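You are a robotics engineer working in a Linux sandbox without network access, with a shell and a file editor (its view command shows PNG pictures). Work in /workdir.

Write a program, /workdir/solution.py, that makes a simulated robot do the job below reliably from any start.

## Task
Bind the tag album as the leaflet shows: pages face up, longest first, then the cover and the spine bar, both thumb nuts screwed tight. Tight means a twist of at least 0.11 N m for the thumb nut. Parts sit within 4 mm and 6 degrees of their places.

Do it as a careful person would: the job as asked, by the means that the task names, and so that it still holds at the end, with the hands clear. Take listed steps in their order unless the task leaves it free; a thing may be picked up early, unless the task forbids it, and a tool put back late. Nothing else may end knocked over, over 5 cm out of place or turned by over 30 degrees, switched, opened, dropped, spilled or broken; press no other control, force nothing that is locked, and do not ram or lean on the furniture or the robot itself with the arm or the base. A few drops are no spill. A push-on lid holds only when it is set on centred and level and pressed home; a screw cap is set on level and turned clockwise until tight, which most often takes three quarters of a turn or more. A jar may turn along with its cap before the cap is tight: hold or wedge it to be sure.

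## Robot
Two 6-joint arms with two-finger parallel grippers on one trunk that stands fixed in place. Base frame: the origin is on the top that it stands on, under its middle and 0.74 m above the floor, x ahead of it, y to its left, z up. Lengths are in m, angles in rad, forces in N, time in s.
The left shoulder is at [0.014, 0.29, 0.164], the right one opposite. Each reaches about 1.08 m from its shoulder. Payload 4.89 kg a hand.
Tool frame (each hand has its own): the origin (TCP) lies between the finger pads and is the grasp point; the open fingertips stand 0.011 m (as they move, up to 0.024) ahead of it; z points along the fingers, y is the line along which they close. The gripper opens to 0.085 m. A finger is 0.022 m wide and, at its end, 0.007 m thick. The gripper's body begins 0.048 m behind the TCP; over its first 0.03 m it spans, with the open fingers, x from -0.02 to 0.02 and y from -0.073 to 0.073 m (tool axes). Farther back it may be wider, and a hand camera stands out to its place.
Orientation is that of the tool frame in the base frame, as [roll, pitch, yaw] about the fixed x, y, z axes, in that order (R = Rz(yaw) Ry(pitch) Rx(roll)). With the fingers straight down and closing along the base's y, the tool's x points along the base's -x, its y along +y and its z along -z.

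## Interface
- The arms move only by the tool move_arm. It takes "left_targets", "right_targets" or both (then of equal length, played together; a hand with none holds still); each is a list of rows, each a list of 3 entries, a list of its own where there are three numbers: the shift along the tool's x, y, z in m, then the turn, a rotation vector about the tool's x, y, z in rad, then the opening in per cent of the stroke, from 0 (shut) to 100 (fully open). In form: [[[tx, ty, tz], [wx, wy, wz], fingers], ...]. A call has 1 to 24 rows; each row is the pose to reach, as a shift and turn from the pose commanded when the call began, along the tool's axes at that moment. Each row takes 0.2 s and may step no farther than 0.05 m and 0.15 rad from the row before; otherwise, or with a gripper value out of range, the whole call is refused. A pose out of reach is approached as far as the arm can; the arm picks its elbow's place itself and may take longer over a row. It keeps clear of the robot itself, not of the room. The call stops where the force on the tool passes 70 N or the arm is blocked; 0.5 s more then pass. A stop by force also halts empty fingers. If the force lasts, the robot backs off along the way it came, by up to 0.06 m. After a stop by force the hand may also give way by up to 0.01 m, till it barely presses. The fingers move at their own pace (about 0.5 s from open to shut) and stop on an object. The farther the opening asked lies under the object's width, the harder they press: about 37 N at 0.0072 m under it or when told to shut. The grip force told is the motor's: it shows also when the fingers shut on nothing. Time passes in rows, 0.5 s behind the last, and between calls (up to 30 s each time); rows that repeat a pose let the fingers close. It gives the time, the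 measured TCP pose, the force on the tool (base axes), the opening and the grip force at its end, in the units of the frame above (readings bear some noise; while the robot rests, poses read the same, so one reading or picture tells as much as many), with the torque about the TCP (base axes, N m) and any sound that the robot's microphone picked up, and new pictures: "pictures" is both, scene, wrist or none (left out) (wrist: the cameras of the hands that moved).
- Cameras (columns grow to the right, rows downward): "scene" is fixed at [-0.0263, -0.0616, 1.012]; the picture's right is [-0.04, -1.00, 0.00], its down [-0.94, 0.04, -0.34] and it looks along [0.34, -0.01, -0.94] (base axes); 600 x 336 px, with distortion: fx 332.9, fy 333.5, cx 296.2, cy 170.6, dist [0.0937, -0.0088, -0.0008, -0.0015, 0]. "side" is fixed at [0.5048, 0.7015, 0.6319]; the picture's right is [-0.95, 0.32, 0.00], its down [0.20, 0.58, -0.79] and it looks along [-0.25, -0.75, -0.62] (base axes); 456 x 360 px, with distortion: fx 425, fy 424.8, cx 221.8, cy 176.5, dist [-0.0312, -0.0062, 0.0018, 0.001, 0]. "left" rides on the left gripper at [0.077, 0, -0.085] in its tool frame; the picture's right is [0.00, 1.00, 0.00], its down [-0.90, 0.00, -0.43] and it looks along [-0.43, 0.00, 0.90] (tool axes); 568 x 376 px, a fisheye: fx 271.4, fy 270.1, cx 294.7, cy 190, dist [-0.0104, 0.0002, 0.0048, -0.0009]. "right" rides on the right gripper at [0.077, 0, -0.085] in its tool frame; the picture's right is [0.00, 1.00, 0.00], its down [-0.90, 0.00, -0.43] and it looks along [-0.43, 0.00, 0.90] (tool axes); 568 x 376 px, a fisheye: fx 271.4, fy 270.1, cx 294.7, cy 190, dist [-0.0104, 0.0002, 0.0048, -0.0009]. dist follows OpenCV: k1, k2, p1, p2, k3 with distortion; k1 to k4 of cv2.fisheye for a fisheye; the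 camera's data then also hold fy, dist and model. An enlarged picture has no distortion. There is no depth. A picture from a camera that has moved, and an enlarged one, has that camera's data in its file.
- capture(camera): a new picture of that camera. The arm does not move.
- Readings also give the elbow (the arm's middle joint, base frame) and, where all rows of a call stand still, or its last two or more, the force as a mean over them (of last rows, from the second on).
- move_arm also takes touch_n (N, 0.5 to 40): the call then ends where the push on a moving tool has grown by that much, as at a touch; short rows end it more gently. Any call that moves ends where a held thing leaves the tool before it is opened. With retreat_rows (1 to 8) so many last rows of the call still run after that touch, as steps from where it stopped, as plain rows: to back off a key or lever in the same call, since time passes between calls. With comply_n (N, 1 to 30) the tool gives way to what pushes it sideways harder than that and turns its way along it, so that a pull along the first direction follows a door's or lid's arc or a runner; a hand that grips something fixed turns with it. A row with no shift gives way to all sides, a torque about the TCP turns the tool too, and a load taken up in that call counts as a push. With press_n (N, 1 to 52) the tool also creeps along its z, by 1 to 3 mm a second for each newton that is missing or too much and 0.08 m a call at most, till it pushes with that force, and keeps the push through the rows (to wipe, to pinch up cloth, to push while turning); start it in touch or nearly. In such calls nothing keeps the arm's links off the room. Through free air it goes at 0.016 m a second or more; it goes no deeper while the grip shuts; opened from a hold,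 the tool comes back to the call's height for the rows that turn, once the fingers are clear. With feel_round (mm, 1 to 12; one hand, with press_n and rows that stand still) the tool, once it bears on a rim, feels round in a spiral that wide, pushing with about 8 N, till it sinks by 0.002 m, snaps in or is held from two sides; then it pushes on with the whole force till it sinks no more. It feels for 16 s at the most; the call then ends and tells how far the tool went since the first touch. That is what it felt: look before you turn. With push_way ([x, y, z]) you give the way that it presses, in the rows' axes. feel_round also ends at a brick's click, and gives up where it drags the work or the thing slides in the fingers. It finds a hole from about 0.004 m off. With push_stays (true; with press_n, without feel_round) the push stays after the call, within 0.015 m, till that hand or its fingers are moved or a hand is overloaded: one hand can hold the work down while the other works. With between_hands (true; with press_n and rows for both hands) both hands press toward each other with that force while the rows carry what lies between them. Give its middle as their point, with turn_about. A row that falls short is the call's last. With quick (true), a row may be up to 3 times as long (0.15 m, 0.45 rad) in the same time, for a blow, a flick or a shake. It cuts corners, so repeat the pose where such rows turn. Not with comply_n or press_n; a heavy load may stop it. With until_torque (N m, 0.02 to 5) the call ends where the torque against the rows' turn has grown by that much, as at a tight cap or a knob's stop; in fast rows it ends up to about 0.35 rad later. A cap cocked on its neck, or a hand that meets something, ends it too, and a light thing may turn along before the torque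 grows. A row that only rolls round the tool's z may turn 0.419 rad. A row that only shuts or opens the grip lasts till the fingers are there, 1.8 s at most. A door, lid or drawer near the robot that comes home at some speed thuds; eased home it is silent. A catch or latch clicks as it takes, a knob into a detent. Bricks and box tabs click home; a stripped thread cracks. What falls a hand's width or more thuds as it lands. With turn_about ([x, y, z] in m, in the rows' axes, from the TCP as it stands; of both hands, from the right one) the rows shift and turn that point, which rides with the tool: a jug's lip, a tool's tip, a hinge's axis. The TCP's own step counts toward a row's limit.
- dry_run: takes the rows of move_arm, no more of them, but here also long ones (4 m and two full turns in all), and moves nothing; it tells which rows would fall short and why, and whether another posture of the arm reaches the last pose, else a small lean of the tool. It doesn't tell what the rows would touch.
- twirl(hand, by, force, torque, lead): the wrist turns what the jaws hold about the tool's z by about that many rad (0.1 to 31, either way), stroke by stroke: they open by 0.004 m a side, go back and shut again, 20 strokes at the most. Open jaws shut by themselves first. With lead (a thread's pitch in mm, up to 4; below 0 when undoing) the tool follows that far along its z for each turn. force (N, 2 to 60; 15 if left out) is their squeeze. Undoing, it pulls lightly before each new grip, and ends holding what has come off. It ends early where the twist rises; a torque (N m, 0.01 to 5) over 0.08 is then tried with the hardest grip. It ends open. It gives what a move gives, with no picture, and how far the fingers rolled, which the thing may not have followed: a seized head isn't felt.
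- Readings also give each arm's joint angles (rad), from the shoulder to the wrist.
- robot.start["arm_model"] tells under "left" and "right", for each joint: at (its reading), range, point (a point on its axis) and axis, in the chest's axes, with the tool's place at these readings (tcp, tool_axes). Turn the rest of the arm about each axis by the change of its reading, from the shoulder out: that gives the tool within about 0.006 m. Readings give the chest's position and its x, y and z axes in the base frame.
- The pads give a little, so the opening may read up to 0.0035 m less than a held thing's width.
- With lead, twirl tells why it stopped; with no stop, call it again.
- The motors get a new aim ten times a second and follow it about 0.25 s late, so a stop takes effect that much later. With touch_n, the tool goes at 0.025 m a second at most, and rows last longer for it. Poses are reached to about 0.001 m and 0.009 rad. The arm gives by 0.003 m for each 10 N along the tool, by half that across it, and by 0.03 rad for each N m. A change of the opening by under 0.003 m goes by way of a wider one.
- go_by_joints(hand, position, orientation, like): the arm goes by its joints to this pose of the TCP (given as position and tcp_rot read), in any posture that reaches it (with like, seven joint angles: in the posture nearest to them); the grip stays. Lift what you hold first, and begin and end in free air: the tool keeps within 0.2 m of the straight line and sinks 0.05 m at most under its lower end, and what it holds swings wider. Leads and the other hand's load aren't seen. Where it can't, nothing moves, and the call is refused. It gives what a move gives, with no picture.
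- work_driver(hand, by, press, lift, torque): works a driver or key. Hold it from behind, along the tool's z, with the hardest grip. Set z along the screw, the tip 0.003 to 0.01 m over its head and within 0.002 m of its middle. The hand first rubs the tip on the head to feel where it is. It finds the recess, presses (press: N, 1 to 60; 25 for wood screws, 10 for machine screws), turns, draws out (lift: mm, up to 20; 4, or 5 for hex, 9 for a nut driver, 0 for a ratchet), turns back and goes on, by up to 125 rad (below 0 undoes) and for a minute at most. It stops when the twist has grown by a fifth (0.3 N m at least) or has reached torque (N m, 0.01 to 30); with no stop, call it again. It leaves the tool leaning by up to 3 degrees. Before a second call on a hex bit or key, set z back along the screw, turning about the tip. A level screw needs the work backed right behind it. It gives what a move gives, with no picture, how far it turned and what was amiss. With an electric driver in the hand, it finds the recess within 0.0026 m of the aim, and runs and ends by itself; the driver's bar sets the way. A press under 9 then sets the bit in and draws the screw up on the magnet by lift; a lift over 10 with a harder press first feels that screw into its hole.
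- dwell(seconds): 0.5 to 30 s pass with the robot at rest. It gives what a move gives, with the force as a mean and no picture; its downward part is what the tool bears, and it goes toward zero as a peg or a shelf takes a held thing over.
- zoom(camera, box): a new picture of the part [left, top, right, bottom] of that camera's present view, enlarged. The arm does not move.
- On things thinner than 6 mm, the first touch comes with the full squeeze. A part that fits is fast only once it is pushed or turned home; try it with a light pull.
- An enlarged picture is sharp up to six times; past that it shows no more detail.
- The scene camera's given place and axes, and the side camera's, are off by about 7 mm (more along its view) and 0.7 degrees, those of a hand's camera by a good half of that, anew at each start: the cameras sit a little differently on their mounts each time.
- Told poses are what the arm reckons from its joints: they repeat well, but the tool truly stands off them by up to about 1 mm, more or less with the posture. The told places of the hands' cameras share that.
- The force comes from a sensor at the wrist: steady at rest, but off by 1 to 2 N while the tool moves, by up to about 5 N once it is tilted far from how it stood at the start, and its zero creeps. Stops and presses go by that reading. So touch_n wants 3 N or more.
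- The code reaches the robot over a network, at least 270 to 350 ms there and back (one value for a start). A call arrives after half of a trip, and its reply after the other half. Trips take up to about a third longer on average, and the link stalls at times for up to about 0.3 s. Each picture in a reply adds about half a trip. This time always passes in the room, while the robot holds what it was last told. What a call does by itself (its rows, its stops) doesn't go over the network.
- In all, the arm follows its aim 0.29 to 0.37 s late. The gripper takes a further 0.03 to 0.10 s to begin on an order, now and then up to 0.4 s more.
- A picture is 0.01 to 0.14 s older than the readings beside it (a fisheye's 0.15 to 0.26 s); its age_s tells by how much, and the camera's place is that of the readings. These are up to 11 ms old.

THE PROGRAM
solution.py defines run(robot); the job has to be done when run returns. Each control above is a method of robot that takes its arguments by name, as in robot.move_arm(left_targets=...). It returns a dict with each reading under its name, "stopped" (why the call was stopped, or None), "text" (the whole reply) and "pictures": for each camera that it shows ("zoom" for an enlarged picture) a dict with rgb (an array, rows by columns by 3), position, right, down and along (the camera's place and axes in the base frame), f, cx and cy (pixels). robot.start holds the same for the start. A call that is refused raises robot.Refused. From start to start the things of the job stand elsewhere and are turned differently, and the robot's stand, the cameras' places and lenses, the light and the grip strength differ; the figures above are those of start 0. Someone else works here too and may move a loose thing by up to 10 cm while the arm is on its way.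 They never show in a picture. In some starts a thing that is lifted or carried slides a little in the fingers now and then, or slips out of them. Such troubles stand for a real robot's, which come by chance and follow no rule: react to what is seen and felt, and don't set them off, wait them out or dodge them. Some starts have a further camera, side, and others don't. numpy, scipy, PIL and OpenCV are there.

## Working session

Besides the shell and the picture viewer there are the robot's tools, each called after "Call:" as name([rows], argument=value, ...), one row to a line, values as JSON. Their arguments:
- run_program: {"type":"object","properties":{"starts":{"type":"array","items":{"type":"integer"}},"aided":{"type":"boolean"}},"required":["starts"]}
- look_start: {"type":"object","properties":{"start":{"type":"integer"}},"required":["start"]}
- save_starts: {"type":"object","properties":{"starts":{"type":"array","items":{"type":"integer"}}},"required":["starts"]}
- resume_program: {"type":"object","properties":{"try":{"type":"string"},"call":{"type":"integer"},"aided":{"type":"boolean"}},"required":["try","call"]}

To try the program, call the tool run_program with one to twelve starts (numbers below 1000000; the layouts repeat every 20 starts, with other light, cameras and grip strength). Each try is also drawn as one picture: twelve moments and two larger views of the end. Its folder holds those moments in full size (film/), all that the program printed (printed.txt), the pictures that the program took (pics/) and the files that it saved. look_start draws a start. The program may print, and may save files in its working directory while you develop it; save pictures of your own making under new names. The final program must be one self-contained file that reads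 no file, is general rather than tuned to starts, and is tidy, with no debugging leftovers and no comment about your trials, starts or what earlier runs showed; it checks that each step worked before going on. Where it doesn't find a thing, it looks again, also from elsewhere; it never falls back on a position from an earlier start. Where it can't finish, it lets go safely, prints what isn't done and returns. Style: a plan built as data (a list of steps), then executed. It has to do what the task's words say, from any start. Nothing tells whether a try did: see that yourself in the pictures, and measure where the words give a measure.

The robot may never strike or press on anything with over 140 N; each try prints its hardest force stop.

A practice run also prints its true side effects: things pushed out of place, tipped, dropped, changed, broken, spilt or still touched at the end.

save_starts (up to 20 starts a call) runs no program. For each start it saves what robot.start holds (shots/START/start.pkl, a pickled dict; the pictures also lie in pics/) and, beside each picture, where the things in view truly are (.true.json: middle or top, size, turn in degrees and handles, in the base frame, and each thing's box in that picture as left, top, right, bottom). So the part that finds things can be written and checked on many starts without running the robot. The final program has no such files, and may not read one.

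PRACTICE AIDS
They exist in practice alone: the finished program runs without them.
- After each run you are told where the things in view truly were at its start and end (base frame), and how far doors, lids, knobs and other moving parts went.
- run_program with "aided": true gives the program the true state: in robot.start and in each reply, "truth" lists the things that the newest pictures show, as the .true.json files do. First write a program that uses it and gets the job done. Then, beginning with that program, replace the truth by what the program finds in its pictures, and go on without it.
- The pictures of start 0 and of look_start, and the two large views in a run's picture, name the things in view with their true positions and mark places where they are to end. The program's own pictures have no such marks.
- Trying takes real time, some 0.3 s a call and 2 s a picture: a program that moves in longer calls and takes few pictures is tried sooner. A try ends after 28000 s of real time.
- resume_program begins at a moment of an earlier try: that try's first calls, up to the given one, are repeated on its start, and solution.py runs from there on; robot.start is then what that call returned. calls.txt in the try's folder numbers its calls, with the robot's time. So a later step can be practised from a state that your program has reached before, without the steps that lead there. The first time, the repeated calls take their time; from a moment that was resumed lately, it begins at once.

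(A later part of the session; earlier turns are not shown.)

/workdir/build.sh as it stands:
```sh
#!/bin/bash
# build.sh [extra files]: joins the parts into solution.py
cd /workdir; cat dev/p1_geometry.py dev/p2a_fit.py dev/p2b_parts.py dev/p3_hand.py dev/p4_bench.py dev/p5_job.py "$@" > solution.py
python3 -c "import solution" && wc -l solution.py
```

View /tmp/m1.png

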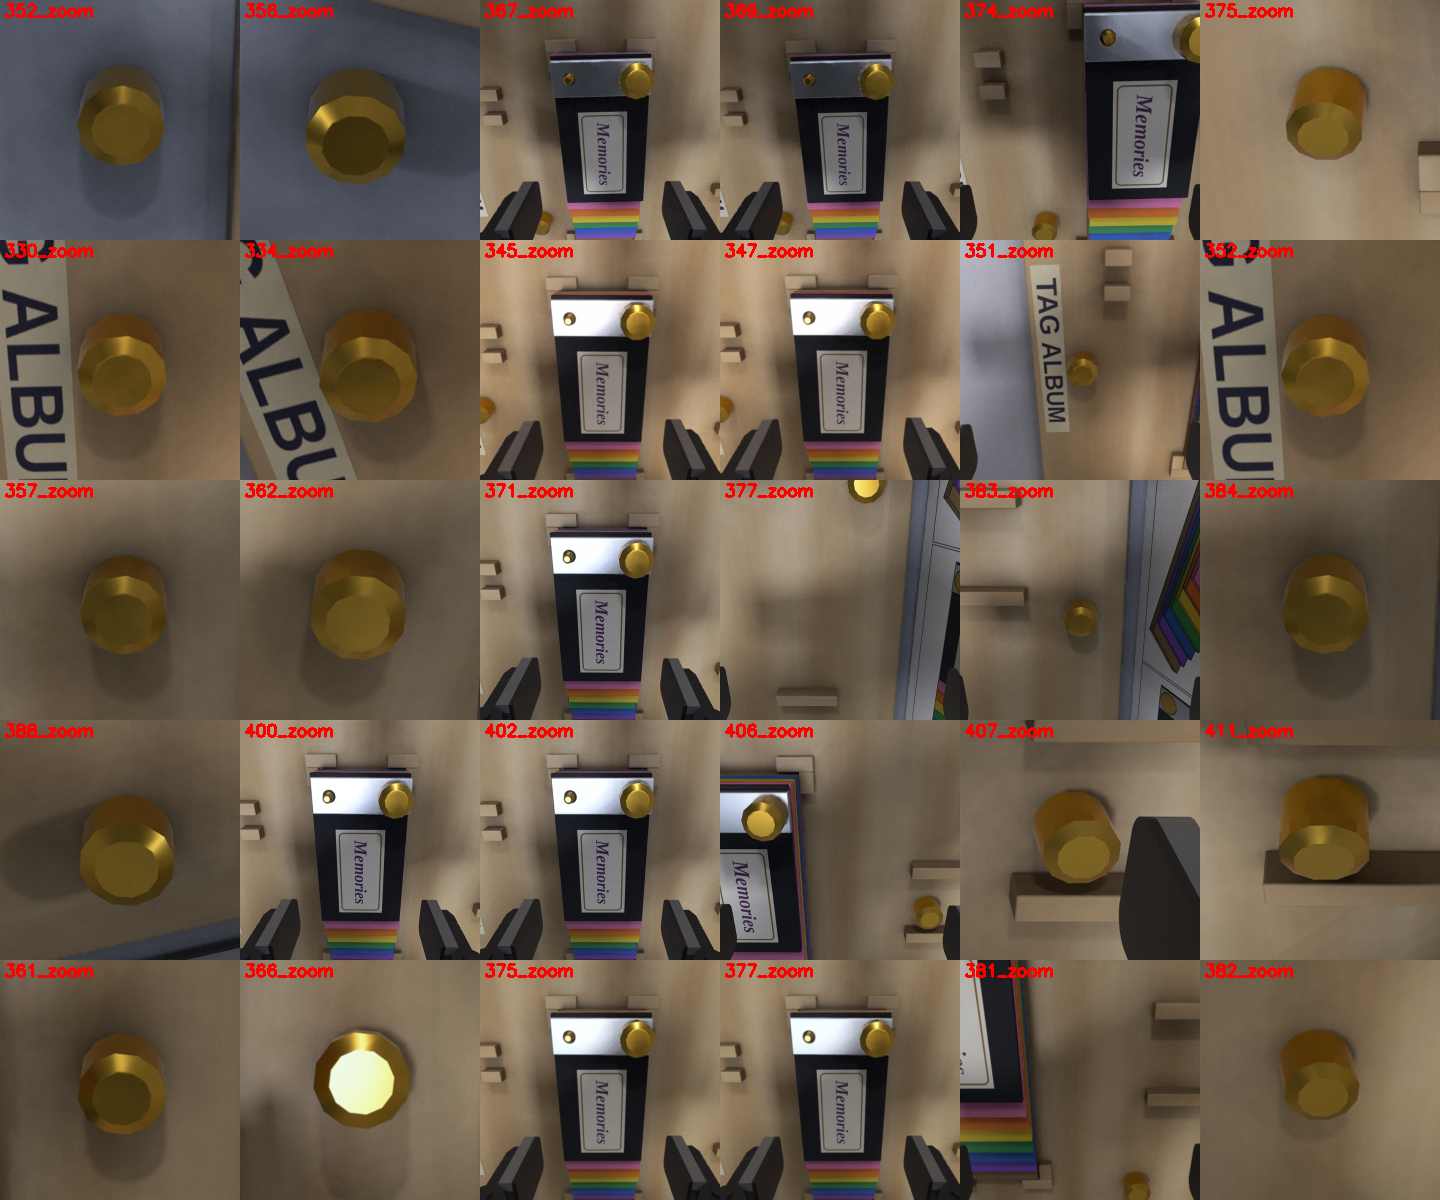

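Call:
run_program(starts=[7305,7508,7611,7103], aided=true)

```text
start 7305: the program ran to its end; ended at 989 s after 423 calls; force stops 0; side effects: none; picture: runs/034_start7305/film.png
truly, at the start (base frame, m): album page middle [0.255, -0.12, 0.019], turned -90.0 degrees; album page middle [0.355, 0.31, 0.019], turned -90.0 degrees; album page middle [0.455, -0.12, 0.019], turned -90.0 degrees; album page middle [0.255, 0.31, 0.019], turned -90.0 degrees; album page middle [0.355, -0.12, 0.019], turned -90.0 degrees; album page middle [0.455, 0.31, 0.019], turned -90.0 degrees; album cover middle [0.44, 0.095, 0.019], turned -90.0 degrees; spine bar middle [0.245, 0.145, 0.019], turned 0.0 degrees; thumb nut middle [0.171, -0.082, 0.007], turned 146.0 degrees; thumb nut middle [0.388, 0.004, 0.015], turned 62.0 degrees; green paper pad middle [0.635, -0.25, 0.008], turned -89.0 degrees; tag album leaflet middle [0.62, 0.095, 0.133], turned -90.0 degrees; orange paper pad middle [0.635, -0.42, 0.013], turned -89.0 degrees; tag album board middle [0.355, 0.095, 0.009], turned -90.0 degrees; album back middle [0.325, 0.095, 0.031], turned -90.0 degrees
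truly, at the end (base frame, m): album page middle [0.326, 0.101, 0.016], turned -90.0 degrees; album page middle [0.325, 0.106, 0.02], turned -90.0 degrees; album page middle [0.326, 0.111, 0.024], turned -90.0 degrees; album page middle [0.326, 0.116, 0.028], turned -90.0 degrees; album page middle [0.325, 0.121, 0.032], turned -90.0 degrees; album page middle [0.326, 0.126, 0.036], turned -90.0 degrees; album cover middle [0.325, 0.131, 0.04], turned -90.0 degrees; spine bar middle [0.325, 0.169, 0.044], turned -90.0 degrees; thumb nut middle [0.307, 0.169, 0.053], turned -165.0 degrees; thumb nut middle [0.343, 0.169, 0.053], turned -37.0 degrees; green paper pad middle [0.635, -0.25, 0.008], turned -89.0 degrees; tag album board middle [0.355, 0.095, 0.009], turned -90.0 degrees; album back middle [0.325, 0.096, 0.031], turned -90.0 degrees; tag album leaflet middle [0.62, 0.095, 0.133], turned -90.0 degrees; orange paper pad middle [0.635, -0.42, 0.013], turned -89.0 degrees
[189s #115] trouble (put page 2 on the posts): the part slipped out of the fingers
last: [989s #423] done: take the hand away

start 7508: the program ran to its end; ended at 903 s after 400 calls; force stops 0; side effects: none; picture: runs/034_start7508/film.png
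truly, at the start (base frame, m): album page middle [0.255, -0.12, 0.019], turned -90.0 degrees; album page middle [0.355, 0.31, 0.019], turned -90.0 degrees; album page middle [0.455, -0.12, 0.019], turned -90.0 degrees; album page middle [0.255, 0.31, 0.019], turned -90.0 degrees; album page middle [0.355, -0.12, 0.019], turned -90.0 degrees; album page middle [0.455, 0.31, 0.019], turned -90.0 degrees; album cover middle [0.44, 0.095, 0.019], turned -90.0 degrees; spine bar middle [0.245, 0.145, 0.019], turned 0.0 degrees; thumb nut middle [0.124, 0.032, 0.007], turned -7.0 degrees; thumb nut middle [0.226, 0.091, 0.015], turned -8.0 degrees; tag album leaflet middle [0.62, 0.095, 0.133], turned -90.0 degrees; green paper pad middle [0.635, -0.25, 0.008], turned -90.0 degrees; orange paper pad middle [0.635, -0.42, 0.013], turned -89.0 degrees; tag album board middle [0.355, 0.095, 0.009], turned -90.0 degrees; album back middle [0.325, 0.095, 0.031], turned -90.0 degrees; white paper pad middle [0.635, 0.44, 0.015], turned -91.0 degrees
truly, at the end (base frame, m): album page middle [0.326, 0.101, 0.016], turned -90.0 degrees; album page middle [0.325, 0.106, 0.02], turned -90.0 degrees; album page middle [0.325, 0.111, 0.024], turned -90.0 degrees; album page middle [0.325, 0.116, 0.028], turned -90.0 degrees; album page middle [0.325, 0.121, 0.032], turned -90.0 degrees; album page middle [0.326, 0.126, 0.036], turned -89.0 degrees; album cover middle [0.325, 0.131, 0.04], turned -90.0 degrees; spine bar middle [0.325, 0.169, 0.044], turned -90.0 degrees; thumb nut middle [0.307, 0.169, 0.053], turned 55.0 degrees; thumb nut middle [0.343, 0.169, 0.053], turned 176.0 degrees; green paper pad middle [0.635, -0.25, 0.008], turned -90.0 degrees; tag album board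 middle [0.355, 0.095, 0.009], turned -90.0 degrees; album back middle [0.325, 0.096, 0.031], turned -90.0 degrees; tag album leaflet middle [0.62, 0.095, 0.133], turned -90.0 degrees; orange paper pad middle [0.635, -0.42, 0.013], turned -89.0 degrees
last: [902s #400] done: take the hand away

start 7611: the program ran to its end; ended at 901 s after 399 calls; force stops 0; side effects: none; picture: runs/034_start7611/film.png
truly, at the start (base frame, m): album page middle [0.255, -0.12, 0.019], turned -90.0 degrees; album page middle [0.355, 0.31, 0.019], turned -90.0 degrees; album page middle [0.455, -0.12, 0.019], turned -90.0 degrees; album page middle [0.255, 0.31, 0.019], turned -90.0 degrees; album page middle [0.355, -0.12, 0.019], turned -90.0 degrees; album page middle [0.455, 0.31, 0.019], turned -90.0 degrees; album cover middle [0.44, 0.095, 0.019], turned -90.0 degrees; spine bar middle [0.245, 0.145, 0.019], turned 0.0 degrees; thumb nut middle [0.201, 0.014, 0.015], turned 135.0 degrees; thumb nut middle [0.478, -0.012, 0.015], turned 85.0 degrees; green paper pad middle [0.635, -0.25, 0.008], turned -89.0 degrees; orange paper pad middle [0.635, -0.42, 0.013], turned -89.0 degrees; tag album leaflet middle [0.62, 0.095, 0.133], turned -90.0 degrees; tag album board middle [0.355, 0.095, 0.009], turned -90.0 degrees; album back middle [0.325, 0.095, 0.031], turned -90.0 degrees; white paper pad middle [0.635, 0.44, 0.015], turned -91.0 degrees
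truly, at the end (base frame, m): album page middle [0.325, 0.1, 0.016], turned -91.0 degrees; album page middle [0.324, 0.105, 0.02], turned -91.0 degrees; album page middle [0.324, 0.109, 0.024], turned -91.0 degrees; album page middle [0.325, 0.114, 0.028], turned -91.0 degrees; album page middle [0.325, 0.12, 0.032], turned -90.0 degrees; album page middle [0.325, 0.124, 0.036], turned -91.0 degrees; album cover middle [0.325, 0.129, 0.04], turned -91.0 degrees; spine bar middle [0.326, 0.168, 0.044], turned -91.0 degrees; thumb nut middle [0.307, 0.168, 0.053], turned 110.0 degrees; thumb nut middle [0.343, 0.168, 0.053], turned 72.0 degrees; green paper pad middle [0.635, -0.25, 0.008], turned -89.0 degrees; tag album board middle [0.355, 0.095, 0.009], turned -90.0 degrees; album back middle [0.325, 0.095, 0.031], turned -90.0 degrees; tag album leaflet middle [0.62, 0.095, 0.133], turned -90.0 degrees; orange paper pad middle [0.635, -0.42, 0.013], turned -89.0 degrees
last: [901s #399] done: take the hand away

start 7103: the program ran to its end; ended at 962 s after 430 calls; force stops 0; side effects: none; picture: runs/034_start7103/film.png
truly, at the start (base frame, m): album page middle [0.255, -0.12, 0.019], turned -90.0 degrees; album page middle [0.355, 0.31, 0.019], turned -90.0 degrees; album page middle [0.455, -0.12, 0.019], turned -90.0 degrees; album page middle [0.255, 0.31, 0.019], turned -90.0 degrees; album page middle [0.355, -0.12, 0.019], turned -90.0 degrees; album page middle [0.455, 0.31, 0.019], turned -90.0 degrees; album cover middle [0.44, 0.095, 0.019], turned -90.0 degrees; spine bar middle [0.245, 0.145, 0.019], turned 0.0 degrees; thumb nut middle [0.382, 0.074, 0.015], turned -52.0 degrees; thumb nut middle [0.166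, 0.039, 0.007], turned 175.0 degrees; green paper pad middle [0.635, -0.25, 0.008], turned -90.0 degrees; tag album leaflet middle [0.62, 0.095, 0.133], turned -90.0 degrees; orange paper pad middle [0.635, -0.42, 0.013], turned -89.0 degrees; white paper pad middle [0.635, 0.44, 0.015], turned -91.0 degrees; tag album board middle [0.355, 0.095, 0.009], turned -90.0 degrees; album back middle [0.325, 0.095, 0.031], turned -90.0 degrees
truly, at the end (base frame, m): album page middle [0.325, 0.1, 0.016], turned -90.0 degrees; album page middle [0.325, 0.106, 0.02], turned -90.0 degrees; album page middle [0.325, 0.11, 0.024], turned -90.0 degrees; album page middle [0.325, 0.115, 0.028], turned -90.0 degrees; album page middle [0.325, 0.121, 0.032], turned -90.0 degrees; album page middle [0.326, 0.126, 0.036], turned -90.0 degrees; album cover middle [0.325, 0.131, 0.04], turned -90.0 degrees; spine bar middle [0.325, 0.169, 0.044], turned -90.0 degrees; thumb nut middle [0.307, 0.169, 0.053], turned -134.0 degrees; thumb nut middle [0.343, 0.169, 0.053], turned 155.0 degrees; green paper pad middle [0.635, -0.25, 0.008], turned -90.0 degrees; tag album board middle [0.355, 0.095, 0.009], turned -90.0 degrees; album back middle [0.325, 0.096, 0.031], turned -90.0 degrees; tag album leaflet middle [0.62, 0.095, 0.133], turned -90.0 degrees; orange paper pad middle [0.635, -0.42, 0.013], turned -89.0 degrees
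last: [962s #430] done: take the hand away
```

```bash
cd /workdir && for s in 7305 7508 7611 7103; do echo == $s; grep -E '\] grip ' runs/034_start$s/dbg.txt | sed -E 's/.* w ([0-9.]+) F ([0-9.]+).*/\1:\2/' | tr '\n' ' '; echo; grep ' wrench ' runs/034_start$s/dbg.txt | sed -E 's/.*wrench ([0-9.-]+) .* F ([0-9.]+)/\1(F\2)/' | tr '\n' ' '; echo; done; grep -B6 -A12 'slipped' runs/034_start7305/dbg.txt | cut -c1-200
```

```text
== 7305
0.056:22.3 0.056:22.2 0.056:22.5 0.056:22.1 0.056:22.7 0.056:22.5 0.056:22.6 0.056:21.9 0.056:23.0 0.0178:25.0 0.0178:24.8 
0.023(F29.3) 0.180(F28.6) 0.030(F29.0) 0.197(F28.6) 0.163(F29.2) 
== 7508
0.056:30.9 0.056:31.0 0.0557:30.2 0.056:26.9 0.0557:26.7 0.056:26.5 0.0557:30.7 0.056:34.9 0.0176:26.8 0.0179:30.7 
0.037(F44.5) 0.190(F44.8) 0.053(F45.6) 0.203(F45.1) 0.187(F44.6) 
== 7611
0.0561:19.5 0.0561:19.5 0.0555:19.5 0.0561:19.0 0.0561:18.9 0.0555:19.3 0.0561:19.7 0.0561:19.4 0.0177:19.3 0.018:19.9 
0.023(F32.9) 0.180(F33.0) 0.033(F33.3) 0.170(F32.9) 0.180(F32.5) 
== 7103
0.056:21.0 0.056:21.5 0.056:21.0 0.056:21.3 0.0556:21.3 0.056:21.2 0.056:21.1 0.056:21.5 0.018:21.7 0.0176:21.9 0.0176:21.6 
0.033(F21.9) 0.153(F21.6) 0.020(F21.6) 0.153(F21.7) 0.143(F22.5) 
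[173s #105] view_album back [326.  168.9  12.9] hd 89.9 tilt 0.0 sup 0.90
[173s #105] change_hands right
[176s #108] pic28 the 149 mm page [356.3 373.6  19.9] hd 89.9 tilt 0.2 sup 0.96 err [ 1.1  0.9 -0.9] true yaw -90.0 tilt 0
[179s #110] try grip [356.1 310.9  29.1] hd 89.9 tilt 179.8 thing [356.3 373.6  19.9] hd 89.9 tilt 0.2 y.axis 0.0
[185s #113] grip tcp [356.1 310.5  28.4] hd 90.0 tilt 179.9 w 0.056 F 22.2 held [63.1  0.2  8.6] hd 0.1 tilt 179.7
[189s #115] STOP move_arm stopped in row 9 (right hand): the held thing left the tool; the commanded pose is now the measured one [0.3327 0.1984 0.077 ] w 0.0497
[189s #115] trouble (put page 2 on the posts): the part slipped out of the fingers
[191s #116] let_go tcp [332.3 200.4  77.1] hd 90.0 tilt 179.6 held [63.1  0.2  8.6] hd 0.1 tilt 179.7
[194s #119] view_album back [326.  168.9  12.9] hd 89.9 tilt 0.0 sup 0.07
[194s #119] pic29 the 159 mm page None sup 0.39 
[197s #122] pic30 the 159 mm page None sup 0.52 
[202s #125] pic31 the 159 mm page None sup 0.00 
[206s #128] pic32 the 159 mm page [326.2 168.2  17.4] hd 90.0 tilt 0.9 sup 0.83 err [ 1.2  0.6 -1. ] true yaw -90.0 tilt 0
[209s #130] view_album back [326.2 168.2  12.9] hd 90.0 tilt 0.0 sup 0.06
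[212s #133] pic34 the 149 mm page [332.  281.6  14.8] hd 89.9 tilt 20.7 sup 0.95 err [ 0.9  0.3 -0.9] true yaw -90.0 tilt 21
[218s #136] try grip [331.9 226.1  45.3] hd 89.9 tilt 159.3 thing [332.  281.6  14.8] hd 89.9 tilt 20.7 y.axis -0.0
[223s #139] grip tcp [332.4 226.7  45.9] hd 90.0 tilt 159.4 w 0.056 F 22.5 held [62.4 -0.3  9.9] hd 0.1 tilt 179.5
[227s #141] carry tcp [326.3 105.9  78. ] hd 90.0 tilt 179.6
[227s #142] pic35 the 149 mm page [326.8 168.4  68.1] hd 90.0 tilt 0.2 sup 0.89 err [ 0.8  0.6 -0.7] true yaw -90.0 tilt 0
```

```bash
cd /workdir && ./build.sh && md5sum solution.py keep/solution_033.py
```

```text
1660 solution.py
50f92dcd5a9c62b8eb32a7992d06a5b9  solution.py
50f92dcd5a9c62b8eb32a7992d06a5b9  keep/solution_033.py
```

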